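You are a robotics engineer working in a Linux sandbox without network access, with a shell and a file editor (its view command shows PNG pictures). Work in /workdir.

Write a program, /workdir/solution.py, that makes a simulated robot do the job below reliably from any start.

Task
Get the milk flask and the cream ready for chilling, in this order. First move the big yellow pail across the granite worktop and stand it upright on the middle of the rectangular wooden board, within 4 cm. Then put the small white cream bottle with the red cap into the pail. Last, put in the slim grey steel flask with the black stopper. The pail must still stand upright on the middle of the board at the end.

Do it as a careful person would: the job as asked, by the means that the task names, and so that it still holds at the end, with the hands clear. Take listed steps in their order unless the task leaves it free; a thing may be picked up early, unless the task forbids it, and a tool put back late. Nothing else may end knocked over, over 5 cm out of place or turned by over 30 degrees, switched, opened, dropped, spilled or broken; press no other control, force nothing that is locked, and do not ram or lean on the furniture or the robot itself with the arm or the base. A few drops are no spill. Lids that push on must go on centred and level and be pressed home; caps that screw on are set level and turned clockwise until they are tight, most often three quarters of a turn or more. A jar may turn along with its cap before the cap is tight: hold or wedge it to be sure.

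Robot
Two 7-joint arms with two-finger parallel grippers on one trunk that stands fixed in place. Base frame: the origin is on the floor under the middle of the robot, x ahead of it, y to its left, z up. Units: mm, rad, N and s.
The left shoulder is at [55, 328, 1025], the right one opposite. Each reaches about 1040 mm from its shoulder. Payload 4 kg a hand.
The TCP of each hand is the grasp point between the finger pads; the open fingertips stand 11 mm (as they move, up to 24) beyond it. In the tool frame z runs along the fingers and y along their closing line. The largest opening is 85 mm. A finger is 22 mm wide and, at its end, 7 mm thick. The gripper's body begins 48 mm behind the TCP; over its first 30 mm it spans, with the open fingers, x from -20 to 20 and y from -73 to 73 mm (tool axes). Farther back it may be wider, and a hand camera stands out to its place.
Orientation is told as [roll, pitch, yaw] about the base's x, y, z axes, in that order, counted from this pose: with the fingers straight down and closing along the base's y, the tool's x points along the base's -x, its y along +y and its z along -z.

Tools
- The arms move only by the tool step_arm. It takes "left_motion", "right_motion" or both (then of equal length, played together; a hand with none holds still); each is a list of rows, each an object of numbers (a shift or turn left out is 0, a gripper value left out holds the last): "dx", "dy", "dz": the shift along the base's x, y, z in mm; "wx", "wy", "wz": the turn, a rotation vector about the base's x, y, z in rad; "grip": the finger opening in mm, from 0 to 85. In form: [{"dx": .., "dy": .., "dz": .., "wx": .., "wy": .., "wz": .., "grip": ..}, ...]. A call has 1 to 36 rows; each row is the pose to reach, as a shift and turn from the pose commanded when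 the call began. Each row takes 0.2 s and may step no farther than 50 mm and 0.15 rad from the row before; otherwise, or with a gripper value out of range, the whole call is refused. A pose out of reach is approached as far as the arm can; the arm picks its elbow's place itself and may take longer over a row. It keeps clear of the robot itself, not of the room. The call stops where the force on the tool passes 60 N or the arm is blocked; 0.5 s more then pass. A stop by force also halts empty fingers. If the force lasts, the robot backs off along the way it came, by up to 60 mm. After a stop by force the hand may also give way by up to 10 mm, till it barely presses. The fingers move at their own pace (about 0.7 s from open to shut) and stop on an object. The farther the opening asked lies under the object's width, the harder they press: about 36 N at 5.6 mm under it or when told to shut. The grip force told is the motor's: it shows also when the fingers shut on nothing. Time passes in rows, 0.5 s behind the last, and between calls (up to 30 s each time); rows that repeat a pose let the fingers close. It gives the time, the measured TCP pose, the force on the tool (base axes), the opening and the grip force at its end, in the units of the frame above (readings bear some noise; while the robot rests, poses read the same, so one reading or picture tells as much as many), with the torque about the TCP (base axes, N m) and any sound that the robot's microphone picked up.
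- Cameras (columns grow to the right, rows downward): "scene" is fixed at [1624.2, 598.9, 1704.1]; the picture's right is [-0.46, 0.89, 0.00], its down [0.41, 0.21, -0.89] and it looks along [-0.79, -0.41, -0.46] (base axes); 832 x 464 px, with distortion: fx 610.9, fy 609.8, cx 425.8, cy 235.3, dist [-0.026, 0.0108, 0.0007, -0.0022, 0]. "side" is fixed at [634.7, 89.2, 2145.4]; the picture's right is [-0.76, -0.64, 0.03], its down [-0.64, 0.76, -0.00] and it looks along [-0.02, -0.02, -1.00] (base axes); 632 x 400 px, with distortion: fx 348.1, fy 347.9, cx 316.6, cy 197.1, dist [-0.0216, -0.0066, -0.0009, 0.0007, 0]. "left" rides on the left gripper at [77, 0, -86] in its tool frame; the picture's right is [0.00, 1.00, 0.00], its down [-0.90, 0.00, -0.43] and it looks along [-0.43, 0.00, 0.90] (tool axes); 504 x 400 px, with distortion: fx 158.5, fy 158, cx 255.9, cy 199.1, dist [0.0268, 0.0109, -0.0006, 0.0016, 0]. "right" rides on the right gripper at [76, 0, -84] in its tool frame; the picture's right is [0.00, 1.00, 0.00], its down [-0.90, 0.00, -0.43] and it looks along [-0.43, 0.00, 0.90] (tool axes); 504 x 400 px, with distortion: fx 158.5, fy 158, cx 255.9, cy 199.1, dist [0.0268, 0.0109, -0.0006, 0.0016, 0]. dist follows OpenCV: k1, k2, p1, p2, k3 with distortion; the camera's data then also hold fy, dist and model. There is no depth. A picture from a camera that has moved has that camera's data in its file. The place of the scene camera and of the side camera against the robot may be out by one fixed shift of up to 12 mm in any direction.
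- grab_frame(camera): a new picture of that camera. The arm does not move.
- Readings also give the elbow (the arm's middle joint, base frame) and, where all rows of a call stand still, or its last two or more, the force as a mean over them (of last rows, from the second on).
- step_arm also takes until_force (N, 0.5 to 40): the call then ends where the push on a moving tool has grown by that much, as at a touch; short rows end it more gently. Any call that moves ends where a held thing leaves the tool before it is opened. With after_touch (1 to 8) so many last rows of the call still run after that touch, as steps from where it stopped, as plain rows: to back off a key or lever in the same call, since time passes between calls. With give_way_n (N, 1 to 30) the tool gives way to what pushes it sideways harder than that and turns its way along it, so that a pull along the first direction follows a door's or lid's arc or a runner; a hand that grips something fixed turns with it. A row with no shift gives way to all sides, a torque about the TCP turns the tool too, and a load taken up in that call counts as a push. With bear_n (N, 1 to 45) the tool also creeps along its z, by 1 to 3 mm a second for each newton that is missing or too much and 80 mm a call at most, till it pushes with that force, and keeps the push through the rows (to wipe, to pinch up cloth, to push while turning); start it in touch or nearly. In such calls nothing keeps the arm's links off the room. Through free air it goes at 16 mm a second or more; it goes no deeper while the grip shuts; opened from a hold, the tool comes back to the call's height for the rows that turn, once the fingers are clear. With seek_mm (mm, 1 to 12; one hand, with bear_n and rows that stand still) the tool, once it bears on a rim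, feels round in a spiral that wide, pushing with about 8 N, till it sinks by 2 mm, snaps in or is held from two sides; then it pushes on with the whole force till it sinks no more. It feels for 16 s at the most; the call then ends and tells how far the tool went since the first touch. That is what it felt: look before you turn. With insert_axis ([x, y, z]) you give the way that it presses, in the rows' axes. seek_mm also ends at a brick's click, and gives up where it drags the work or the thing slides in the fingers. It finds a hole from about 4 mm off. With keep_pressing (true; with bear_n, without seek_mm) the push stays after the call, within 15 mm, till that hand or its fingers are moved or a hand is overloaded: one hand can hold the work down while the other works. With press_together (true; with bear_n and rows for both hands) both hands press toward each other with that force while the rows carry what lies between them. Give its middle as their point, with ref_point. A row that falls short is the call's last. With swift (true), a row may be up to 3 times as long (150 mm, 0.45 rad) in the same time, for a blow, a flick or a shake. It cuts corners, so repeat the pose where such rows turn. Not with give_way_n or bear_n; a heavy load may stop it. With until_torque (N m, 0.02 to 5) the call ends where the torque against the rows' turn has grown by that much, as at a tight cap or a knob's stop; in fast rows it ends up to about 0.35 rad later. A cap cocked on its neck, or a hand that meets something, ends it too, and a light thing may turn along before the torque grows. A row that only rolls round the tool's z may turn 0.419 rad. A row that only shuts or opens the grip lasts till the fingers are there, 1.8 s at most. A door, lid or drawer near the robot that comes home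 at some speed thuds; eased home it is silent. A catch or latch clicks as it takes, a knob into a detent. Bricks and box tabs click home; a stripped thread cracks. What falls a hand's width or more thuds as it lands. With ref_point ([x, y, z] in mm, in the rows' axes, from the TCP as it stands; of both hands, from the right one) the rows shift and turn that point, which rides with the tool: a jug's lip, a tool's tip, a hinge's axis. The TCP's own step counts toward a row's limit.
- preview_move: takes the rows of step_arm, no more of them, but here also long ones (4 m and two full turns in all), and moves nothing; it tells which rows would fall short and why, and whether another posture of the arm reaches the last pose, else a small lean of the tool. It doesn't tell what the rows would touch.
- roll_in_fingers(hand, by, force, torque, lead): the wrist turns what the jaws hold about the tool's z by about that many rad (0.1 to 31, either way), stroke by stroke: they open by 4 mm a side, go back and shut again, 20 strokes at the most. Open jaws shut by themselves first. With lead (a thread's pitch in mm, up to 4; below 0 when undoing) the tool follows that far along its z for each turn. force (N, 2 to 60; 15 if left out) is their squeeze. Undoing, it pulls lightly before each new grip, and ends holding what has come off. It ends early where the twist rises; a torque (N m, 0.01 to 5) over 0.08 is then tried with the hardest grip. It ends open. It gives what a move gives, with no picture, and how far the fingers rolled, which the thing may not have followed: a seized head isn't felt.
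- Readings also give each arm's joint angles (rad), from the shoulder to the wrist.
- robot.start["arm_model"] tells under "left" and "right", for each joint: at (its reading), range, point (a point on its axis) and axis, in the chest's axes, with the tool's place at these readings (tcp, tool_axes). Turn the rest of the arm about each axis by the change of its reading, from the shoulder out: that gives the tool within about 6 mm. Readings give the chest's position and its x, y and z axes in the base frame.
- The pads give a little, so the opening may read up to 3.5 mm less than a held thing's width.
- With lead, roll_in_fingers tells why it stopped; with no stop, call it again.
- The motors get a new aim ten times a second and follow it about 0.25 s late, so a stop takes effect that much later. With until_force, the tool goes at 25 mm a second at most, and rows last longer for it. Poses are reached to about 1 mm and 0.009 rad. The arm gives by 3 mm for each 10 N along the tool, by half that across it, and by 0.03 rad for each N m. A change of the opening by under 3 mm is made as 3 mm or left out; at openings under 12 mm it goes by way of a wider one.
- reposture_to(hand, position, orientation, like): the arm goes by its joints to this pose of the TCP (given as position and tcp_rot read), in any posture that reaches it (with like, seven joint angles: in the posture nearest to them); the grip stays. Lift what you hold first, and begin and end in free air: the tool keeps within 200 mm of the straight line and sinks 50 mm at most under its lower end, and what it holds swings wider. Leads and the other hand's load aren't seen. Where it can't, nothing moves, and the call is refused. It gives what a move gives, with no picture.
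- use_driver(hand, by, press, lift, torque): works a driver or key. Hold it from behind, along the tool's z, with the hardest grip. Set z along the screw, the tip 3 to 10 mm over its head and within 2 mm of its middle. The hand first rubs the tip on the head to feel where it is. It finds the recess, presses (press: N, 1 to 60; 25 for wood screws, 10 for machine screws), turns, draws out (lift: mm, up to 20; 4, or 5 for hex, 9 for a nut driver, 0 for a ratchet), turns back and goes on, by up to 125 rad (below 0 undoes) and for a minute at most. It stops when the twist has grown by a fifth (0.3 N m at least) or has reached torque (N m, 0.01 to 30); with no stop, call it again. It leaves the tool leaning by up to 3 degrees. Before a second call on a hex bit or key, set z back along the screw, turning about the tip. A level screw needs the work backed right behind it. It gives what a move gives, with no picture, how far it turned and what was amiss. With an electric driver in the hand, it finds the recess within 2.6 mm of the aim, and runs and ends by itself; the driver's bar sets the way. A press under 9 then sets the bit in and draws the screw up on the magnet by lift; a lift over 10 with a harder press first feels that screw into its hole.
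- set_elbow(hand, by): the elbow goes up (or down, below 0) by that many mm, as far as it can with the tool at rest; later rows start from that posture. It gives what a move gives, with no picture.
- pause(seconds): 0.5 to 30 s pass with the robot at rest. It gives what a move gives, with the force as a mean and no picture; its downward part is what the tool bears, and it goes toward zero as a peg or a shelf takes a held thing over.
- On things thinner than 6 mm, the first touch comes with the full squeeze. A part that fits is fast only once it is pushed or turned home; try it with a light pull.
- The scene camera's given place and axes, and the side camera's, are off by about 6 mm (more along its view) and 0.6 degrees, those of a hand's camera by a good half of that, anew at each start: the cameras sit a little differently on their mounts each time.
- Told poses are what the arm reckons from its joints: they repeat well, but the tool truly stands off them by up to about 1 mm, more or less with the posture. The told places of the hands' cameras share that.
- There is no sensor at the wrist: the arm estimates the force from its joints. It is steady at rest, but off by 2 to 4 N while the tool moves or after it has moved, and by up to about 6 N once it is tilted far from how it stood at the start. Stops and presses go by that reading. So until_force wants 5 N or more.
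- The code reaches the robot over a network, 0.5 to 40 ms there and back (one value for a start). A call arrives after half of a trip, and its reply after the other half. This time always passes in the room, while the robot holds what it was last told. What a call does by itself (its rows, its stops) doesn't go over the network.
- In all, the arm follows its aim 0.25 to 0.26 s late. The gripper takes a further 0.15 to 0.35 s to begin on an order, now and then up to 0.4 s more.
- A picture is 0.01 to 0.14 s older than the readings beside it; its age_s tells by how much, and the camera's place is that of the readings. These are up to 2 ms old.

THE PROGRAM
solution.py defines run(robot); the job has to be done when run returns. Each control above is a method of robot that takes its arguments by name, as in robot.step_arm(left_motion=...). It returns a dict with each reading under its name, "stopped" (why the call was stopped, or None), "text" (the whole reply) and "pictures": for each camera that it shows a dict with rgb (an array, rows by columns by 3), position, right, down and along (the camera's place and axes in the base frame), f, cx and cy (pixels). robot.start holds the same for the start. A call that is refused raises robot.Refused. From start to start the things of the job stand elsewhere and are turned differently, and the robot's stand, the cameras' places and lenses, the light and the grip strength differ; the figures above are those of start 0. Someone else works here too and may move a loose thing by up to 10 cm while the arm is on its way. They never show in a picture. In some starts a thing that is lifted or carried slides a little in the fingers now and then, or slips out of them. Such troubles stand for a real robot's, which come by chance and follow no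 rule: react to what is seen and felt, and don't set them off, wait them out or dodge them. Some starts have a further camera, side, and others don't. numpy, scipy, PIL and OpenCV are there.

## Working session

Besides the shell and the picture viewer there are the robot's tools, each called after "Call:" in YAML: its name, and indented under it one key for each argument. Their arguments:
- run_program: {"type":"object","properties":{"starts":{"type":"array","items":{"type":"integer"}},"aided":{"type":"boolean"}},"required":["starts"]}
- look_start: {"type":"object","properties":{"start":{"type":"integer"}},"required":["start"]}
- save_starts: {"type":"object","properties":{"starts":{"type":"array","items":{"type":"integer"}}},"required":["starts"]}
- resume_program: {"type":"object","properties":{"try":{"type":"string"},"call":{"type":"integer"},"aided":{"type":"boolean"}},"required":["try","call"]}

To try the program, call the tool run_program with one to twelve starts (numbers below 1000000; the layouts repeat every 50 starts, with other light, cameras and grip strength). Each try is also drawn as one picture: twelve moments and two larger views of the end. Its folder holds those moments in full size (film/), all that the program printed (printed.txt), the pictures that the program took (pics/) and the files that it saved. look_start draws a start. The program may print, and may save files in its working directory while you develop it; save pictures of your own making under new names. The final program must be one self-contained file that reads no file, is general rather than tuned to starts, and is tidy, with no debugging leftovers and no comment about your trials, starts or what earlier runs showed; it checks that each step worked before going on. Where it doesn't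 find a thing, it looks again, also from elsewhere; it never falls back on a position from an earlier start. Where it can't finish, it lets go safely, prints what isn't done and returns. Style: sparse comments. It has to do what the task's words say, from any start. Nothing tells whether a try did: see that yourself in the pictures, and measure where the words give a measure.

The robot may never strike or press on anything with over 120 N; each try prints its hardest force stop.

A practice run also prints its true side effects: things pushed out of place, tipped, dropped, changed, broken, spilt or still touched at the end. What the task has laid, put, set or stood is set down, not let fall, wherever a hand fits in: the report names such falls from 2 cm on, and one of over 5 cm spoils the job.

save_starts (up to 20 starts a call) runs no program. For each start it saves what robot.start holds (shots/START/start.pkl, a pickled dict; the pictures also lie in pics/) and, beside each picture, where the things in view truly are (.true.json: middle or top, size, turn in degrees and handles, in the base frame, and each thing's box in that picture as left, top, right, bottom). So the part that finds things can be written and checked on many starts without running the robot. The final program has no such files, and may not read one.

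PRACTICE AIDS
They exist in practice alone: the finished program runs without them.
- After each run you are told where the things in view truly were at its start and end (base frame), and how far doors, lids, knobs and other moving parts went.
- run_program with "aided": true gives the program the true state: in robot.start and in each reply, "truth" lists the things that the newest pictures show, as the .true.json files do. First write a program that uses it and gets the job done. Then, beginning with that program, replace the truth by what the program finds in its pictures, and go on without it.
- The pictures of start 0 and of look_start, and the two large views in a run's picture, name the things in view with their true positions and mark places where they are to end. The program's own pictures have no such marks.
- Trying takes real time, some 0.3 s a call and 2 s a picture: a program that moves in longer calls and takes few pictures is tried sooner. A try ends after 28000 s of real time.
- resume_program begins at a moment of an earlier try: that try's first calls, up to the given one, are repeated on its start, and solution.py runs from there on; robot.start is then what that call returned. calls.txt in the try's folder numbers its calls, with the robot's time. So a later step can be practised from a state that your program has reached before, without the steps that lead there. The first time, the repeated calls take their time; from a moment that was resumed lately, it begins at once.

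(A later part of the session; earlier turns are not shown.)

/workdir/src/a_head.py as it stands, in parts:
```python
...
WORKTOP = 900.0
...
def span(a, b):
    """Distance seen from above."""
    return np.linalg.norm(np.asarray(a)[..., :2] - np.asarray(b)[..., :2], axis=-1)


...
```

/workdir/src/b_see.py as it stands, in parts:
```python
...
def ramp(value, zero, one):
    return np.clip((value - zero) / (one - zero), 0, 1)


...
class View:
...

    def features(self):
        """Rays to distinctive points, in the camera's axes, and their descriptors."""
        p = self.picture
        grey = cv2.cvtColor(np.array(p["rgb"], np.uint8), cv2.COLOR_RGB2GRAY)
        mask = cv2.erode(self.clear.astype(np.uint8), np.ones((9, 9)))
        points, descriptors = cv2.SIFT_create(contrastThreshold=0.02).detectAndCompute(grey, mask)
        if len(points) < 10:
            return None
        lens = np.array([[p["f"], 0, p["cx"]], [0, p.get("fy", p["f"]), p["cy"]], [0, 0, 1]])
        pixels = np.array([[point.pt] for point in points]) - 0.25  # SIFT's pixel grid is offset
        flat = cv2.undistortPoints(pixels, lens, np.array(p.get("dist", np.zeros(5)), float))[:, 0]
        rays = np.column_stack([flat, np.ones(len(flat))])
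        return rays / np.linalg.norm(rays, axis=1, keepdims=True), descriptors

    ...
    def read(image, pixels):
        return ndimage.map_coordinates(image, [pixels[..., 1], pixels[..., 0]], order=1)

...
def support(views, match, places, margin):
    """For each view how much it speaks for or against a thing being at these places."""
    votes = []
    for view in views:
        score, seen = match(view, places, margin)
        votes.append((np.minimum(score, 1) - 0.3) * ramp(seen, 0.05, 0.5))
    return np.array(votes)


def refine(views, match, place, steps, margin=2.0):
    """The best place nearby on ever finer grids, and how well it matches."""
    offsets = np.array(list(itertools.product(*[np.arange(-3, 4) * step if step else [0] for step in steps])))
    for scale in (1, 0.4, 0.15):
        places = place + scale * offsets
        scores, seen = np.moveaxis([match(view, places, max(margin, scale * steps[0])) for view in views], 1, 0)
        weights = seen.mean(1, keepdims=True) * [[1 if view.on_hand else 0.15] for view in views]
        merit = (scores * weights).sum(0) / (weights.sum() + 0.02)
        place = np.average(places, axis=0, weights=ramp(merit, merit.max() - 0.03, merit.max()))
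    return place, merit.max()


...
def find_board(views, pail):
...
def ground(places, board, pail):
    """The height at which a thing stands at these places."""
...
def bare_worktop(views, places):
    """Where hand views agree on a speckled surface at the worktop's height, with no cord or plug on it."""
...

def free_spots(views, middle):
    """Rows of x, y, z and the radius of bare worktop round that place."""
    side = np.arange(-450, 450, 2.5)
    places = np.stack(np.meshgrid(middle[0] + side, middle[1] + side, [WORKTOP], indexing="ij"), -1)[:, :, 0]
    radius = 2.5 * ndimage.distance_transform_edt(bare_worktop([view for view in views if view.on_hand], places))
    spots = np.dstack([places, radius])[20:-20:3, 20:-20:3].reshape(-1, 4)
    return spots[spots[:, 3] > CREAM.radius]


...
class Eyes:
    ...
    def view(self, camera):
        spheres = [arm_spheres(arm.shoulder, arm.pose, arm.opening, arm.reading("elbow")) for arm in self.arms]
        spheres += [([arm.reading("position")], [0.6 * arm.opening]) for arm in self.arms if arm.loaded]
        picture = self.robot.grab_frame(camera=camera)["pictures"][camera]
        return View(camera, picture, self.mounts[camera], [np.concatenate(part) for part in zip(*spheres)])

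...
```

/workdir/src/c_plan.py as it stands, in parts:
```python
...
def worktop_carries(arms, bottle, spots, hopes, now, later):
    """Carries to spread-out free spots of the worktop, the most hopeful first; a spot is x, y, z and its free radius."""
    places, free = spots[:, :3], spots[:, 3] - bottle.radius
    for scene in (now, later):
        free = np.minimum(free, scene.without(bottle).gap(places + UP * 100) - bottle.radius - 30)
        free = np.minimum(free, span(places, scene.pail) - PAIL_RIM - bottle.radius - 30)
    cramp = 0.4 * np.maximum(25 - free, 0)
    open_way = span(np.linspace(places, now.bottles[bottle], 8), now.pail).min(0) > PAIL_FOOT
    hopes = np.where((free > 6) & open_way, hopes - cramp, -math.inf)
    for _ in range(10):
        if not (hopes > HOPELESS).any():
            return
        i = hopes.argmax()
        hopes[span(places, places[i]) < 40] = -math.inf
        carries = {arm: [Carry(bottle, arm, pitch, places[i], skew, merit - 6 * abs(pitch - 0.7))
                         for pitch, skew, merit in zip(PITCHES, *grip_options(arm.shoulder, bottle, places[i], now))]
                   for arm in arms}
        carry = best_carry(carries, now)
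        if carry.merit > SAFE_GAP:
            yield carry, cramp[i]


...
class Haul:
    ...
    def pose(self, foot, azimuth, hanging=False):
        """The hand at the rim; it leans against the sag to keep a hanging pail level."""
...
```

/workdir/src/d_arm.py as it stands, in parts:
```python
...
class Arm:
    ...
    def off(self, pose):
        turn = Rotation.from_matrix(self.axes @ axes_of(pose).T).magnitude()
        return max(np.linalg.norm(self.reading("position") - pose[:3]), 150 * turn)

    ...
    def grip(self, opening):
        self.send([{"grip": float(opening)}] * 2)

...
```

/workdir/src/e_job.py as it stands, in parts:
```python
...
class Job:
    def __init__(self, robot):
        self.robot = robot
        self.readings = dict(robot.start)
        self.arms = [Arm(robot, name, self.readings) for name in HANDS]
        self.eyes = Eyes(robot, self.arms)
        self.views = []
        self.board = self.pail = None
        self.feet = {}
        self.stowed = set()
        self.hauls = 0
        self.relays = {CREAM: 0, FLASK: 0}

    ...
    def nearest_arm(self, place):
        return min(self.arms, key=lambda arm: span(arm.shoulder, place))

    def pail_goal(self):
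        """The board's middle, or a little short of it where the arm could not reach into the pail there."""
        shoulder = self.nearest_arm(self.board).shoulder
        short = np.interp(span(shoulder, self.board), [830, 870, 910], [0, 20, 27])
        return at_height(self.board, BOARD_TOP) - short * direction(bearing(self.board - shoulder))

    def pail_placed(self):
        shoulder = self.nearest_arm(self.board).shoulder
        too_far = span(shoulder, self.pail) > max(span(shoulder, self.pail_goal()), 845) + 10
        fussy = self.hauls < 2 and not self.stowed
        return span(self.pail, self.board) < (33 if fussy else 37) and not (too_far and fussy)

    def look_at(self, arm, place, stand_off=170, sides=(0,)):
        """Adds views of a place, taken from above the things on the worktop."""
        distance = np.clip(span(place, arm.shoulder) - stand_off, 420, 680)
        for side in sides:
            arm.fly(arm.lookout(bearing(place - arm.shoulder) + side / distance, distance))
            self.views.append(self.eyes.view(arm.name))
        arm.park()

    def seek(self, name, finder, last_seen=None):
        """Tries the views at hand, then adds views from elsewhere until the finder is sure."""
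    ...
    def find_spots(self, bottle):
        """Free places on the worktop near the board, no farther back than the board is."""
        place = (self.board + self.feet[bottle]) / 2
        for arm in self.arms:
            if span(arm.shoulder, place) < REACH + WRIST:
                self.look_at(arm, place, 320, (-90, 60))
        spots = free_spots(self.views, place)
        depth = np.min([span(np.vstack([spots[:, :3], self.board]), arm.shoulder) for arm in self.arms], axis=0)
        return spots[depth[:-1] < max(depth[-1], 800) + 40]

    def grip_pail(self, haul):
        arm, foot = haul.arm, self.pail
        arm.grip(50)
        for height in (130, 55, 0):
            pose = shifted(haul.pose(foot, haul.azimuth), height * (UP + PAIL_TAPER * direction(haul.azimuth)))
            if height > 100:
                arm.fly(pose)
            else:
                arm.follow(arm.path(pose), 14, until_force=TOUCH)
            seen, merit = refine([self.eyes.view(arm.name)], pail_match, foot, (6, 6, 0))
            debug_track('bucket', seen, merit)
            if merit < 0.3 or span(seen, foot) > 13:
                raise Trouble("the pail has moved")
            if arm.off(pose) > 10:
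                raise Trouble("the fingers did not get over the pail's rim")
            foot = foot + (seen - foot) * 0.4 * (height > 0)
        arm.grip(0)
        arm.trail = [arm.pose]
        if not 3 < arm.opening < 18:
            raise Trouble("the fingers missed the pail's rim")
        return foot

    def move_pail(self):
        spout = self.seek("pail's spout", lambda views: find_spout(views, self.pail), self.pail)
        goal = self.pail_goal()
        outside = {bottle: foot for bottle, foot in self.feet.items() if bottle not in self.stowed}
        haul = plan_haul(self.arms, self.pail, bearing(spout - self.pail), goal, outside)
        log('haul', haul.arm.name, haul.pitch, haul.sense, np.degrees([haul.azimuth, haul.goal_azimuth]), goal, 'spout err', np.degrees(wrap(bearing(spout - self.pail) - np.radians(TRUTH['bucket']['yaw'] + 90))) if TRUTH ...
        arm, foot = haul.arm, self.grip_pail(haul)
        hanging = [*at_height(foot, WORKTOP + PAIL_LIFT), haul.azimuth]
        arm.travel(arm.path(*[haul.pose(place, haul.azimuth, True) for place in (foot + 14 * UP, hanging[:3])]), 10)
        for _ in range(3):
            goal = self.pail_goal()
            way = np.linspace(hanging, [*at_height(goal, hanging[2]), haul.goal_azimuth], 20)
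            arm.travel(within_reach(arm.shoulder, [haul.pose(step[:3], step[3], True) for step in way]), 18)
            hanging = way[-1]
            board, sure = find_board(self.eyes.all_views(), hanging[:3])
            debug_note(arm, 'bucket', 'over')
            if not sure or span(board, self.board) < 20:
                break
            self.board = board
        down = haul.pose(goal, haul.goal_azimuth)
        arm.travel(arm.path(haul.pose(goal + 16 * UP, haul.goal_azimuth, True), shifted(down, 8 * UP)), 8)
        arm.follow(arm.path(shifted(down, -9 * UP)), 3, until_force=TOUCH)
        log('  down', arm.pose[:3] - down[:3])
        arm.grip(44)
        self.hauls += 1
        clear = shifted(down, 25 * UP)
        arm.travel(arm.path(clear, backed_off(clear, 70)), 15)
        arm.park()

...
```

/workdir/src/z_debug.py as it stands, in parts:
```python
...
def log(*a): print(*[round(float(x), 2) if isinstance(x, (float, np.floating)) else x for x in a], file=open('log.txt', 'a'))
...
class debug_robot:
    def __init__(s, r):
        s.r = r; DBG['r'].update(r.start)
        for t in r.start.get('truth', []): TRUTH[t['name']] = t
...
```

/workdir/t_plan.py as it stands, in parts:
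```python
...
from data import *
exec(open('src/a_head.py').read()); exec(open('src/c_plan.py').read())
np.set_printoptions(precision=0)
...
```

View /workdir/v/a.png

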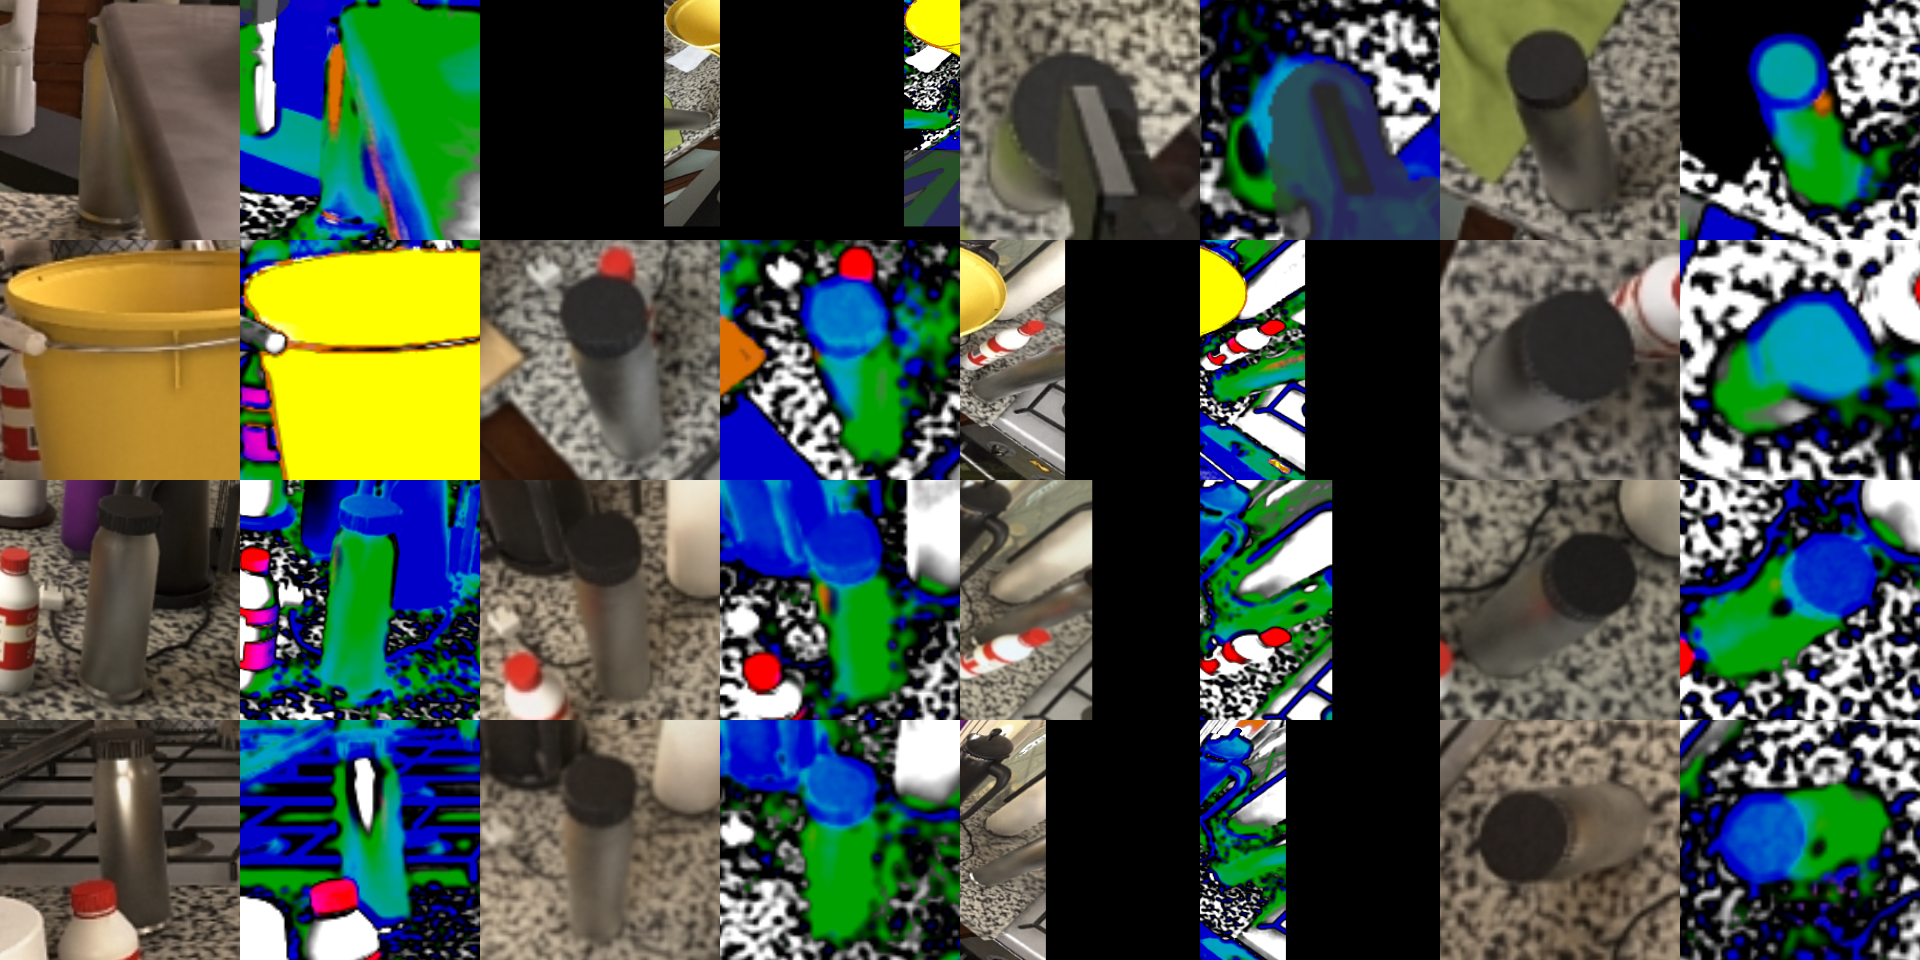

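```bash
cd /workdir && python3 - <<'E'
s=open('src/b_see.py').read()
s=s.replace("votes.append((np.minimum(score, 1) - 0.3) * ramp(seen, 0.05, 0.5))","votes.append((np.clip(score, 0 if view.on_hand else 0.15, 1) - 0.3) * ramp(seen, 0.05, 0.5))")
s=s.replace("def free_spots(views, middle):","def free_spots(views, middle, board):")
s=s.replace('''    radius = 2.5 * ndimage.distance_transform_edt(bare_worktop([view for view in views if view.on_hand], places))
''','''    bare = bare_worktop([view for view in views if view.on_hand], places) & (ground(places, board, None) == WORKTOP)
    radius = 2.5 * ndimage.distance_transform_edt(bare) - 5
''')
open('src/b_see.py','w').write(s)
s=open('src/c_plan.py').read()
s=s.replace("    cramp = 0.4 * np.maximum(25 - free, 0)\n","    cost = 0.4 * np.maximum(25 - free, 0) + 0.04 * np.maximum(span(places, now.bottles[bottle]) - 400, 0)\n").replace("cramp","cost")
open('src/c_plan.py','w').write(s)
s=open('src/e_job.py').read()
s=s.replace("free_spots(self.views, place)","free_spots(self.views, place, self.board)")
s=s.replace("[0, 20, 27]","[0, 20, 26]")
s=s.replace("(33 if fussy else 37)","(35 if fussy else 38)")
s=s.replace("stand_off, 420, 680","stand_off, 370, 680")
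s=s.replace('''            if arm.off(pose) > 10:
''','''            if arm.pose[2] > pose[2] + 6:
''')
s=s.replace('''        arm.grip(44)
        self.hauls += 1
''','''        arm.grip(44)
''')
s=s.replace('''    def move_pail(self):
''','''    def move_pail(self):
        self.corrections += span(self.pail, self.board) < 40
        self.look_at(self.nearest_arm(self.board), self.board, 230)
        self.board = self.seek("board", lambda views: find_board(views, self.pail), self.board)
''')
s=s.replace("self.hauls = 0","self.corrections = 0").replace("self.hauls < 2","self.corrections < 1")
open('src/e_job.py','w').write(s)
s=open('src/z_debug.py').read()
s=s.replace("        s.r = r; DBG","        if int(r.start['pictures']['scene']['f'] * 10) % 2: r.start['pictures'].pop('side', None)\n        log('cams', list(r.start['pictures']))\n        s.r = r; DBG")
open('src/z_debug.py','w').write(s)
E
sed -i 's/weights = seen.mean(1, keepdims=True) \* \[\[1 if view.on_hand else 0.15\] for view in views\]/weights = seen.mean(1, keepdims=True) * [[view.precision(place)] for view in views]/' src/b_see.py
python3 - <<'E'
s=open('/workdir/src/b_see.py').read()
s=s.replace('''    def features(self):''','''    def precision(self, place):
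        return 1 / (1 + (span(self.position, place) / 450) ** 2) if self.on_hand else 0.08

    def features(self):''').replace("(weights.sum() + 0.02)","(weights.sum() + 0.01)")
open('/workdir/src/b_see.py','w').write(s)
E
echo './build.sh a_head c_plan b_see d_arm e_job z_debug; python3 -c "import solution"' > dev.sh; chmod +x dev.sh; ./dev.sh
```

```text
(no output)
```

Call:
run_program:
  starts: [135,121,147,101,103,105,106,107,108,110]
  aided: true

```text
start 135: the program ran to its end; ended at 394 s after 221 calls; force stops 0; side effects: none; picture: runs/016_start135/film.png
truly, at the start (base frame, mm): bucket middle [713.0, 332.0, 1032.0], turned -136.0 degrees; wooden board middle [976.0, 166.0, 908.0], turned 134.0 degrees; cream bottle middle [875.0, -379.0, 984.0], turned -155.0 degrees; pail top [713.0, 332.0, 904.0], turned -136.0 degrees; steel flask middle [944.0, -289.0, 1017.0], turned 9.0 degrees; bucket handle middle [621.0, 427.0, 1138.0], turned to 93.0 degrees (shut 93.0, open -93.0); black scarf middle [298.0, 617.0, 946.0], its own corners [[289.0, 798.0, 903.0], [174.0, 631.0, 846.0], [308.0, 495.0, 851.0], [468.0, 597.0, 906.0]], 46% lying open; oven temperature knob middle [514.0, -412.0, 792.0], turned to 0.0 degrees (shut 0.0, open 255.0); oven function knob middle [415.0, -508.0, 792.0], turned to 0.0 degrees (shut 0.0, open 120.0); oven timer knob middle [610.0, -319.0, 792.0], turned to 0.0 degrees (shut 0.0, open 240.0); front left burner knob middle [317.0, -603.0, 792.0], turned to 0.0 degrees (shut 0.0, open 180.0)
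truly, at the end (base frame, mm): bucket middle [941.0, 167.0, 1048.0], turned -173.0 degrees; wooden board middle [976.0, 166.0, 908.0], turned 134.0 degrees; cream bottle middle [950.0, 139.0, 1004.0], turned -123.0 degrees; pail top [941.0, 167.0, 920.0], turned -173.0 degrees; steel flask middle [982.0, 203.0, 1037.0], turned 50.0 degrees
truly, parts that move: bucket handle turns from 93 (shut) to -93 (open) degrees: 93 at the start, 93 to 93 on the way, 93 at the end; oven temperature knob turns from 0 (shut) to 255 (open) degrees: 0 at the start, 0 to 0 on the way, 0 at the end; oven function knob turns from 0 (shut) to 120 (open) degrees: 0 at the start, 0 to 0 on the way, 0 at the end; oven timer knob turns from 0 (shut) to 240 (open) degrees: 0 at the start, 0 to 0 on the way, 0 at the end; front left burner knob turns from 0 (shut) to 180 (open) degrees: 0 at the start, 0 to 0 on the way, 0 at the end; kettle switch turns from 0 (shut) to 14 (open) degrees: 0 at the start, 0 to 0 on the way, 0 at the end; kettle lid turns from 0 (shut) to 82 (open) degrees: -0 at the start, -0 to -0 on the way, -0 at the end
Looking again: the left hand did not get there (out of reach).
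Done: the pail stands on the board with the cream and the flask in it.

start 121: the program ran to its end; ended at 198 s after 115 calls; force stops 0; side effects: none; picture: runs/016_start121/film.png
truly, at the start (base frame, mm): bucket middle [266.0, 658.0, 1032.0], turned -6.0 degrees; wooden board middle [590.0, 664.0, 908.0], turned -115.0 degrees; cream bottle middle [734.0, 384.0, 984.0], turned 3.0 degrees; pail top [266.0, 658.0, 904.0], turned -6.0 degrees; steel flask middle [982.0, 307.0, 1017.0], turned 25.0 degrees; bucket handle middle [253.0, 526.0, 1138.0], turned to 93.0 degrees (shut 93.0, open -93.0); bombilla straw middle [120.0, 950.0, 990.0], turned 108.0 degrees; steel mate cup middle [111.0, 968.0, 945.0], turned -94.0 degrees; white napkin middle [302.0, 1011.0, 905.0], its own corners [[196.0, 1061.0, 901.0], [236.0, 916.0, 909.0], [408.0, 963.0, 909.0], [370.0, 1107.0, 900.0]], 98% lying open; yerba tin lid middle [72.0, 1050.0, 973.0], turned -94.0 degrees; yerba tin middle [72.0, 1050.0, 938.0], turned -94.0 degrees; letter rack middle [147.0, 1115.0, 1281.0], turned -94.0 degrees; service charge bill middle [155.0, 1114.0, 1296.0], its own corners [[134.0, 1171.0, 1256.0], [126.0, 1061.0, 1256.0], [178.0, 1057.0, 1336.0], [185.0, 1167.0, 1336.0]], 61% lying open; water bill middle [157.0, 1114.0, 1300.0], its own corners [[133.0, 1171.0, 1256.0], [125.0, 1061.0, 1256.0], [182.0, 1057.0, 1344.0], [190.0, 1167.0, 1344.0]], 63% lying open; back left burner knob middle [598.0, -322.0, 792.0], turned to 0.0 degrees (shut 0.0, open 180.0); centre burner knob middle [592.0, -402.0, 792.0], turned to 0.0 degrees (shut 0.0, open 180.0)
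truly, at the end (base frame, mm): bucket middle [587.0, 667.0, 1048.0], turned -13.0 degrees; wooden board middle [590.0, 664.0, 908.0], turned -115.0 degrees; cream bottle middle [642.0, 655.0, 1004.0], turned 22.0 degrees; pail top [587.0, 667.0, 920.0], turned -13.0 degrees; steel flask middle [583.0, 716.0, 1037.0], turned 75.0 degrees; bucket handle middle [557.0, 538.0, 1154.0], turned to 93.0 degrees (shut 93.0, open -93.0); steel flask stopper middle [583.0, 716.0, 1147.0], turned 75.0 degrees; lid middle [642.0, 655.0, 1083.0], turned 22.0 degrees; kettle lid middle [764.0, -446.0, 1050.0], turned 66.0 degrees
truly, parts that move: bucket handle turns from 93 (shut) to -93 (open) degrees: 93 at the start, 93 to 93 on the way, 93 at the end; back left burner knob turns from 0 (shut) to 180 (open) degrees: 0 at the start, 0 to 0 on the way, 0 at the end; centre burner knob turns from 0 (shut) to 180 (open) degrees: 0 at the start, 0 to 0 on the way, 0 at the end; front left burner knob turns from 0 (shut) to 180 (open) degrees: 0 at the start, 0 to 0 on the way, 0 at the end; back right burner knob turns from 0 (shut) to 180 (open) degrees: 0 at the start, 0 to 0 on the way, 0 at the end; kettle switch turns from 0 (shut) to 14 (open) degrees: 0 at the start, 0 to 0 on the way, 0 at the end; oven timer knob turns from 0 (shut) to 240 (open) degrees: 0 at the start, 0 to 0 on the way, 0 at the end; kettle lid turns from 0 (shut) to 82 (open) degrees: -0 at the start, -0 to -0 on the way, -0 at the end
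Done: the pail stands on the board with the cream and the flask in it.

start 147: the program ran to its end; ended at 294 s after 156 calls; force stops 0; side effects: none; picture: runs/016_start147/film.png
truly, at the start (base frame, mm): bucket middle [731.0, 268.0, 1032.0], turned -141.0 degrees; wooden board middle [924.0, 64.0, 908.0], turned -141.0 degrees; cream bottle middle [953.0, -106.0, 984.0], turned 146.0 degrees; pail top [731.0, 268.0, 904.0], turned -141.0 degrees; steel flask middle [879.0, -480.0, 1017.0], turned -173.0 degrees; bucket handle middle [647.0, 371.0, 1138.0], turned to 93.0 degrees (shut 93.0, open -93.0); black scarf middle [342.0, 588.0, 946.0], its own corners [[348.0, 769.0, 903.0], [219.0, 613.0, 846.0], [341.0, 466.0, 851.0], [509.0, 554.0, 906.0]], 46% lying open; oven temperature knob middle [469.0, -456.0, 792.0], turned to 0.0 degrees (shut 0.0, open 255.0); oven timer knob middle [573.0, -371.0, 792.0], turned to 0.0 degrees (shut 0.0, open 240.0); oven function knob middle [362.0, -543.0, 792.0], turned to 0.0 degrees (shut 0.0, open 120.0); linen cloth middle [463.0, 699.0, 915.0], its own corners [[374.0, 1076.0, 901.0], [120.0, 786.0, 901.0], [506.0, 309.0, 901.0], [791.0, 552.0, 905.0]], 73% lying open; spectacles middle [447.0, 795.0, 982.0], turned -167.0 degrees
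truly, at the end (base frame, mm): bucket middle [902.0, 71.0, 1048.0], turned 178.0 degrees; wooden board middle [924.0, 64.0, 908.0], turned -141.0 degrees; cream bottle middle [943.0, 52.0, 1004.0], turned 160.0 degrees; steel flask middle [850.0, 51.0, 1037.0], turned -136.0 degrees
truly, parts that move: bucket handle turns from 93 (shut) to -93 (open) degrees: 93 at the start, 93 to 93 on the way, 93 at the end; oven temperature knob turns from 0 (shut) to 255 (open) degrees: 0 at the start, 0 to 0 on the way, 0 at the end; oven timer knob turns from 0 (shut) to 240 (open) degrees: 0 at the start, 0 to 0 on the way, 0 at the end; oven function knob turns from 0 (shut) to 120 (open) degrees: 0 at the start, 0 to 0 on the way, 0 at the end; kettle lid turns from 0 (shut) to 82 (open) degrees: -0 at the start, -0 to -0 on the way, -0 at the end; kettle switch turns from 0 (shut) to 14 (open) degrees: 0 at the start, 0 to 0 on the way, 0 at the end
Done: the pail stands on the board with the cream and the flask in it.

start 101: the program ran to its end; ended at 211 s after 108 calls; force stops 0; side effects: none; picture: runs/016_start101/film.png
truly, at the start (base frame, mm): bucket middle [573.0, 358.0, 1032.0], turned -136.0 degrees; wooden board middle [782.0, 170.0, 908.0], turned -136.0 degrees; cream bottle middle [725.0, -222.0, 984.0], turned -167.0 degrees; pail top [573.0, 358.0, 904.0], turned -136.0 degrees; steel flask middle [847.0, -430.0, 1017.0], turned -60.0 degrees; bucket handle middle [481.0, 453.0, 1138.0], turned to 93.0 degrees (shut 93.0, open -93.0); oven temperature knob middle [372.0, -386.0, 792.0], turned to 0.0 degrees (shut 0.0, open 255.0); oven timer knob middle [469.0, -292.0, 792.0], turned to 0.0 degrees (shut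 0.0, open 240.0); lid middle [725.0, -222.0, 1063.0], turned -167.0 degrees; oven function knob middle [273.0, -481.0, 792.0], turned to 0.0 degrees (shut 0.0, open 120.0); black scarf middle [159.0, 644.0, 946.0], its own corners [[150.0, 825.0, 903.0], [34.0, 659.0, 846.0], [168.0, 522.0, 851.0], [328.0, 624.0, 906.0]], 46% lying open; bombilla straw middle [610.0, 635.0, 990.0], turned 66.0 degrees; steel mate cup middle [614.0, 655.0, 945.0], turned -136.0 degrees
truly, at the end (base frame, mm): bucket middle [783.0, 171.0, 1048.0], turned -157.0 degrees; wooden board middle [782.0, 170.0, 908.0], turned -136.0 degrees; cream bottle middle [819.0, 130.0, 1004.0], turned -142.0 degrees; pail top [783.0, 171.0, 920.0], turned -157.0 degrees; steel flask middle [786.0, 214.0, 1037.0], turned -16.0 degrees; bucket handle middle [732.0, 293.0, 1154.0], turned to 93.0 degrees (shut 93.0, open -93.0); steel flask stopper middle [786.0, 214.0, 1147.0], turned -16.0 degrees
truly, parts that move: bucket handle turns from 93 (shut) to -93 (open) degrees: 93 at the start, 93 to 93 on the way, 93 at the end; oven temperature knob turns from 0 (shut) to 255 (open) degrees: 0 at the start, 0 to 0 on the way, 0 at the end; oven timer knob turns from 0 (shut) to 240 (open) degrees: 0 at the start, 0 to 0 on the way, 0 at the end; oven function knob turns from 0 (shut) to 120 (open) degrees: 0 at the start, 0 to 0 on the way, 0 at the end; kettle lid turns from 0 (shut) to 82 (open) degrees: -0 at the start, -0 to -0 on the way, -0 at the end; kettle switch turns from 0 (shut) to 14 (open) degrees: 0 at the start, 0 to 0 on the way, 0 at the end
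Done: the pail stands on the board with the cream and the flask in it.

start 103: the program ran to its end; ended at 260 s after 141 calls; force stops 0; side effects: none; picture: runs/016_start103/film.png
truly, at the start (base frame, mm): bucket middle [629.0, 394.0, 1032.0], turned 130.0 degrees; wooden board middle [911.0, 247.0, 908.0], turned 45.0 degrees; cream bottle middle [801.0, -143.0, 984.0], turned -23.0 degrees; pail top [629.0, 394.0, 904.0], turned 130.0 degrees; steel flask middle [962.0, -271.0, 1017.0], turned 165.0 degrees; oven function knob middle [456.0, -429.0, 792.0], turned to 0.0 degrees (shut 0.0, open 120.0); oven temperature knob middle [542.0, -320.0, 792.0], turned to 0.0 degrees (shut 0.0, open 255.0); bucket handle middle [731.0, 479.0, 1138.0], turned to 93.0 degrees (shut 93.0, open -93.0); front left burner knob middle [372.0, -535.0, 792.0], turned to 0.0 degrees (shut 0.0, open 180.0); black scarf middle [191.0, 671.0, 946.0], its own corners [[158.0, 849.0, 903.0], [66.0, 669.0, 846.0], [217.0, 552.0, 851.0], [362.0, 674.0, 906.0]], 46% lying open; back left burner knob middle [323.0, -598.0, 792.0], turned to 0.0 degrees (shut 0.0, open 180.0); oven timer knob middle [625.0, -215.0, 792.0], turned to 0.0 degrees (shut 0.0, open 240.0)
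truly, at the end (base frame, mm): bucket middle [897.0, 248.0, 1048.0], turned 101.0 degrees; wooden board middle [911.0, 247.0, 908.0], turned 45.0 degrees; cream bottle middle [932.0, 206.0, 1004.0], turned -5.0 degrees; pail top [897.0, 248.0, 920.0], turned 101.0 degrees; steel flask middle [921.0, 289.0, 1037.0], turned -141.0 degrees
truly, parts that move: oven function knob turns from 0 (shut) to 120 (open) degrees: 0 at the start, 0 to 0 on the way, 0 at the end; oven temperature knob turns from 0 (shut) to 255 (open) degrees: 0 at the start, 0 to 0 on the way, 0 at the end; bucket handle turns from 93 (shut) to -93 (open) degrees: 93 at the start, 93 to 93 on the way, 93 at the end; front left burner knob turns from 0 (shut) to 180 (open) degrees: 0 at the start, 0 to 0 on the way, 0 at the end; back left burner knob turns from 0 (shut) to 180 (open) degrees: 0 at the start, 0 to 0 on the way, 0 at the end; oven timer knob turns from 0 (shut) to 240 (open) degrees: 0 at the start, 0 to 0 on the way, 0 at the end; kettle lid turns from 0 (shut) to 82 (open) degrees: -0 at the start, -0 to -0 on the way, -0 at the end; kettle switch turns from 0 (shut) to 14 (open) degrees: 0 at the start, 0 to 0 on the way, 0 at the end
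Done: the pail stands on the board with the cream and the flask in it.

start 105: the program ran to its end; ended at 778 s after 469 calls; force stops 0; side effects: none; picture: runs/016_start105/film.png
truly, at the start (base frame, mm): bucket middle [617.0, 419.0, 1032.0], turned 50.0 degrees; wooden board middle [854.0, 218.0, 908.0], turned 137.0 degrees; cream bottle middle [799.0, -186.0, 984.0], turned -32.0 degrees; pail top [617.0, 419.0, 904.0], turned 50.0 degrees; steel flask middle [882.0, -286.0, 1017.0], turned -90.0 degrees; bucket handle middle [719.0, 333.0, 1138.0], turned to 93.0 degrees (shut 93.0, open -93.0); oven function knob middle [392.0, -430.0, 792.0], turned to 0.0 degrees (shut 0.0, open 120.0); oven temperature knob middle [482.0, -326.0, 792.0], turned to 0.0 degrees (shut 0.0, open 255.0); front left burner knob middle [302.0, -533.0, 792.0], turned to 0.0 degrees (shut 0.0, open 180.0); oven timer knob middle [571.0, -225.0, 792.0], turned to 0.0 degrees (shut 0.0, open 240.0); black scarf middle [183.0, 681.0, 946.0], its own corners [[158.0, 861.0, 903.0], [57.0, 686.0, 846.0], [202.0, 561.0, 851.0], [353.0, 676.0, 906.0]], 46% lying open; back left burner knob middle [250.0, -593.0, 792.0], turned to 0.0 degrees (shut 0.0, open 180.0)
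truly, at the end (base frame, mm): bucket middle [853.0, 220.0, 1048.0], turned 60.0 degrees; wooden board middle [854.0, 218.0, 908.0], turned 137.0 degrees; cream bottle middle [895.0, 187.0, 1004.0], turned -10.0 degrees; pail top [853.0, 220.0, 920.0], turned 60.0 degrees; steel flask middle [832.0, 246.0, 1037.0], turned -46.0 degrees; steel flask stopper middle [832.0, 246.0, 1147.0], turned -46.0 degrees
truly, parts that move: bucket handle turns from 93 (shut) to -93 (open) degrees: 93 at the start, 93 to 93 on the way, 93 at the end; oven function knob turns from 0 (shut) to 120 (open) degrees: 0 at the start, 0 to 0 on the way, 0 at the end; oven temperature knob turns from 0 (shut) to 255 (open) degrees: 0 at the start, 0 to 0 on the way, 0 at the end; front left burner knob turns from 0 (shut) to 180 (open) degrees: 0 at the start, 0 to 0 on the way, 0 at the end; oven timer knob turns from 0 (shut) to 240 (open) degrees: 0 at the start, 0 to 0 on the way, 0 at the end; back left burner knob turns from 0 (shut) to 180 (open) degrees: 0 at the start, 0 to 0 on the way, 0 at the end; kettle switch turns from 0 (shut) to 14 (open) degrees: 0 at the start, 0 to 0 on the way, 0 at the end; kettle lid turns from 0 (shut) to 82 (open) degrees: -0 at the start, -0 to -0 on the way, -0 at the end
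Done: the pail stands on the board with the cream and the flask in it.

start 106: the program ran to its end; ended at 264 s after 141 calls; force stops 0; side effects: none; picture: runs/016_start106/film.png
truly, at the start (base frame, mm): bucket middle [635.0, 366.0, 1032.0], turned -122.0 degrees; wooden board middle [884.0, 249.0, 908.0], turned -129.0 degrees; cream bottle middle [802.0, -79.0, 984.0], turned -60.0 degrees; pail top [635.0, 366.0, 904.0], turned -122.0 degrees; steel flask middle [969.0, -174.0, 1017.0], turned 141.0 degrees; bucket handle middle [522.0, 436.0, 1138.0], turned to 93.0 degrees (shut 93.0, open -93.0); oven function knob middle [462.0, -462.0, 792.0], turned to 0.0 degrees (shut 0.0, open 120.0); oven temperature knob middle [548.0, -354.0, 792.0], turned to 0.0 degrees (shut 0.0, open 255.0); black scarf middle [207.0, 640.0, 946.0], its own corners [[175.0, 819.0, 903.0], [81.0, 639.0, 846.0], [231.0, 521.0, 851.0], [377.0, 642.0, 906.0]], 46% lying open; front left burner knob middle [377.0, -568.0, 792.0], turned to 0.0 degrees (shut 0.0, open 180.0); oven timer knob middle [632.0, -249.0, 792.0], turned to 0.0 degrees (shut 0.0, open 240.0)
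truly, at the end (base frame, mm): bucket middle [880.0, 252.0, 1048.0], turned -140.0 degrees; wooden board middle [884.0, 249.0, 908.0], turned -129.0 degrees; cream bottle middle [916.0, 294.0, 1004.0], turned -21.0 degrees; pail top [880.0, 252.0, 920.0], turned -140.0 degrees; steel flask middle [905.0, 209.0, 1037.0], turned 166.0 degrees; bucket handle middle [795.0, 354.0, 1154.0], turned to 93.0 degrees (shut 93.0, open -93.0)
truly, parts that move: bucket handle turns from 93 (shut) to -93 (open) degrees: 93 at the start, 93 to 93 on the way, 93 at the end; oven function knob turns from 0 (shut) to 120 (open) degrees: 0 at the start, 0 to 0 on the way, 0 at the end; oven temperature knob turns from 0 (shut) to 255 (open) degrees: 0 at the start, 0 to 0 on the way, 0 at the end; front left burner knob turns from 0 (shut) to 180 (open) degrees: 0 at the start, 0 to 0 on the way, 0 at the end; oven timer knob turns from 0 (shut) to 240 (open) degrees: 0 at the start, 0 to 0 on the way, 0 at the end; kettle switch turns from 0 (shut) to 14 (open) degrees: 0 at the start, 0 to 0 on the way, 0 at the end; kettle lid turns from 0 (shut) to 82 (open) degrees: -0 at the start, -0 to -0 on the way, -0 at the end
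Done: the pail stands on the board with the cream and the flask in it.

start 107: the program ran to its end; ended at 208 s after 115 calls; force stops 0; side effects: none; picture: runs/016_start107/film.png
truly, at the start (base frame, mm): bucket middle [595.0, 360.0, 1032.0], turned -134.0 degrees; wooden board middle [811.0, 180.0, 908.0], turned -134.0 degrees; cream bottle middle [750.0, -125.0, 984.0], turned -126.0 degrees; pail top [595.0, 360.0, 904.0], turned -134.0 degrees; steel flask middle [674.0, -194.0, 1017.0], turned 111.0 degrees; bucket handle middle [500.0, 451.0, 1138.0], turned to 93.0 degrees (shut 93.0, open -93.0); steel flask stopper middle [674.0, -194.0, 1127.0], turned 111.0 degrees; oven temperature knob middle [422.0, -391.0, 792.0], turned to 0.0 degrees (shut 0.0, open 255.0); oven timer knob middle [515.0, -294.0, 792.0], turned to 0.0 degrees (shut 0.0, open 240.0); oven function knob middle [327.0, -490.0, 792.0], turned to 0.0 degrees (shut 0.0, open 120.0); black scarf middle [171.0, 630.0, 946.0], its own corners [[155.0, 811.0, 903.0], [46.0, 640.0, 846.0], [185.0, 509.0, 851.0], [341.0, 616.0, 906.0]], 46% lying open; bombilla straw middle [621.0, 638.0, 990.0], turned 68.0 degrees; lid middle [750.0, -125.0, 1063.0], turned -126.0 degrees; front left burner knob middle [232.0, -588.0, 792.0], turned to 0.0 degrees (shut 0.0, open 180.0)
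truly, at the end (base frame, mm): bucket middle [810.0, 182.0, 1048.0], turned -144.0 degrees; wooden board middle [811.0, 180.0, 908.0], turned -134.0 degrees; cream bottle middle [854.0, 216.0, 1004.0], turned -70.0 degrees; pail top [810.0, 182.0, 920.0], turned -144.0 degrees; steel flask middle [825.0, 133.0, 1037.0], turned 124.0 degrees; bucket handle middle [732.0, 289.0, 1154.0], turned to 93.0 degrees (shut 93.0, open -93.0); steel flask stopper middle [825.0, 133.0, 1147.0], turned 124.0 degrees
truly, parts that move: bucket handle turns from 93 (shut) to -93 (open) degrees: 93 at the start, 93 to 93 on the way, 93 at the end; oven temperature knob turns from 0 (shut) to 255 (open) degrees: 0 at the start, 0 to 0 on the way, 0 at the end; oven timer knob turns from 0 (shut) to 240 (open) degrees: 0 at the start, 0 to 0 on the way, 0 at the end; oven function knob turns from 0 (shut) to 120 (open) degrees: 0 at the start, 0 to 0 on the way, 0 at the end; front left burner knob turns from 0 (shut) to 180 (open) degrees: 0 at the start, 0 to 0 on the way, 0 at the end; kettle lid turns from 0 (shut) to 82 (open) degrees: -0 at the start, -0 to -0 on the way, -0 at the end; kettle switch turns from 0 (shut) to 14 (open) degrees: 0 at the start, 0 to 0 on the way, 0 at the end
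Done: the pail stands on the board with the cream and the flask in it.

start 108: the program ran to its end; ended at 397 s after 226 calls; force stops 0; side effects: none; picture: runs/016_start108/film.png
truly, at the start (base frame, mm): bucket middle [657.0, 330.0, 1032.0], turned -139.0 degrees; wooden board middle [819.0, 111.0, 908.0], turned -136.0 degrees; cream bottle middle [799.0, -247.0, 984.0], turned 23.0 degrees; pail top [657.0, 330.0, 904.0], turned -139.0 degrees; steel flask middle [830.0, -368.0, 1017.0], turned -157.0 degrees; bucket handle middle [571.0, 430.0, 1138.0], turned to 93.0 degrees (shut 93.0, open -93.0); lid middle [799.0, -247.0, 1063.0], turned 23.0 degrees; steel flask stopper middle [830.0, -368.0, 1127.0], turned -157.0 degrees; oven timer knob middle [517.0, -314.0, 792.0], turned to 0.0 degrees (shut 0.0, open 240.0); oven temperature knob middle [416.0, -401.0, 792.0], turned to 0.0 degrees (shut 0.0, open 255.0); black scarf middle [260.0, 638.0, 946.0], its own corners [[261.0, 820.0, 903.0], [136.0, 660.0, 846.0], [262.0, 516.0, 851.0], [428.0, 609.0, 906.0]], 46% lying open; oven function knob middle [312.0, -492.0, 792.0], turned to 0.0 degrees (shut 0.0, open 120.0)
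truly, at the end (base frame, mm): bucket middle [819.0, 110.0, 1048.0], turned -159.0 degrees; wooden board middle [819.0, 111.0, 908.0], turned -136.0 degrees; cream bottle middle [848.0, 69.0, 1004.0], turned 54.0 degrees; pail top [819.0, 110.0, 920.0], turned -159.0 degrees; steel flask middle [830.0, 157.0, 1037.0], turned -122.0 degrees; bucket handle middle [771.0, 234.0, 1154.0], turned to 93.0 degrees (shut 93.0, open -93.0); steel flask stopper middle [830.0, 157.0, 1147.0], turned -122.0 degrees
truly, parts that move: bucket handle turns from 93 (shut) to -93 (open) degrees: 93 at the start, 93 to 93 on the way, 93 at the end; oven timer knob turns from 0 (shut) to 240 (open) degrees: 0 at the start, 0 to 0 on the way, 0 at the end; oven temperature knob turns from 0 (shut) to 255 (open) degrees: 0 at the start, 0 to 0 on the way, 0 at the end; oven function knob turns from 0 (shut) to 120 (open) degrees: 0 at the start, 0 to 0 on the way, 0 at the end; kettle switch turns from 0 (shut) to 14 (open) degrees: 0 at the start, 0 to 0 on the way, 0 at the end; kettle lid turns from 0 (shut) to 82 (open) degrees: -0 at the start, -0 to -0 on the way, -0 at the end
Looking again: the pail has moved.
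Looking again: the pail has moved.
Looking again: the pail has moved.
Looking again: the pail has moved.
Looking again: the pail has moved.
Looking again: the left hand did not get there (out of reach).
Done: the pail stands on the board with the cream and the flask in it.

start 110: the program ran to its end; ended at 257 s after 141 calls; force stops 0; side effects: none; picture: runs/016_start110/film.png
truly, at the start (base frame, mm): bucket middle [628.0, 436.0, 1032.0], turned -130.0 degrees; wooden board middle [854.0, 270.0, 908.0], turned -130.0 degrees; cream bottle middle [711.0, -116.0, 984.0], turned -94.0 degrees; pail top [628.0, 436.0, 904.0], turned -130.0 degrees; steel flask middle [910.0, -173.0, 1017.0], turned 145.0 degrees; bucket handle middle [527.0, 523.0, 1138.0], turned to 93.0 degrees (shut 93.0, open -93.0); oven function knob middle [409.0, -428.0, 792.0], turned to 0.0 degrees (shut 0.0, open 120.0); oven temperature knob middle [499.0, -323.0, 792.0], turned to 0.0 degrees (shut 0.0, open 255.0); front left burner knob middle [321.0, -531.0, 792.0], turned to 0.0 degrees (shut 0.0, open 180.0); lid middle [711.0, -116.0, 1063.0], turned -94.0 degrees; oven timer knob middle [586.0, -221.0, 792.0], turned to 0.0 degrees (shut 0.0, open 240.0); black scarf middle [188.0, 681.0, 946.0], its own corners [[162.0, 861.0, 903.0], [63.0, 684.0, 846.0], [209.0, 561.0, 851.0], [359.0, 678.0, 906.0]], 46% lying open; back left burner knob middle [269.0, -592.0, 792.0], turned to 0.0 degrees (shut 0.0, open 180.0)
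truly, at the end (base frame, mm): bucket middle [852.0, 270.0, 1048.0], turned -140.0 degrees; wooden board middle [854.0, 270.0, 908.0], turned -131.0 degrees; cream bottle middle [888.0, 229.0, 1004.0], turned -73.0 degrees; pail top [852.0, 270.0, 920.0], turned -140.0 degrees; steel flask middle [878.0, 313.0, 1037.0], turned -162.0 degrees; bucket handle middle [768.0, 372.0, 1154.0], turned to 93.0 degrees (shut 93.0, open -93.0); steel flask stopper middle [878.0, 313.0, 1147.0], turned -162.0 degrees
truly, parts that move: bucket handle turns from 93 (shut) to -93 (open) degrees: 93 at the start, 93 to 93 on the way, 93 at the end; oven function knob turns from 0 (shut) to 120 (open) degrees: 0 at the start, 0 to 0 on the way, 0 at the end; oven temperature knob turns from 0 (shut) to 255 (open) degrees: 0 at the start, 0 to 0 on the way, 0 at the end; front left burner knob turns from 0 (shut) to 180 (open) degrees: 0 at the start, 0 to 0 on the way, 0 at the end; oven timer knob turns from 0 (shut) to 240 (open) degrees: 0 at the start, 0 to 0 on the way, 0 at the end; back left burner knob turns from 0 (shut) to 180 (open) degrees: 0 at the start, 0 to 0 on the way, 0 at the end; kettle lid turns from 0 (shut) to 82 (open) degrees: -0 at the start, -0 to -0 on the way, -0 at the end; kettle switch turns from 0 (shut) to 14 (open) degrees: 0 at the start, 0 to 0 on the way, 0 at the end
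Done: the pail stands on the board with the cream and the flask in it.
```

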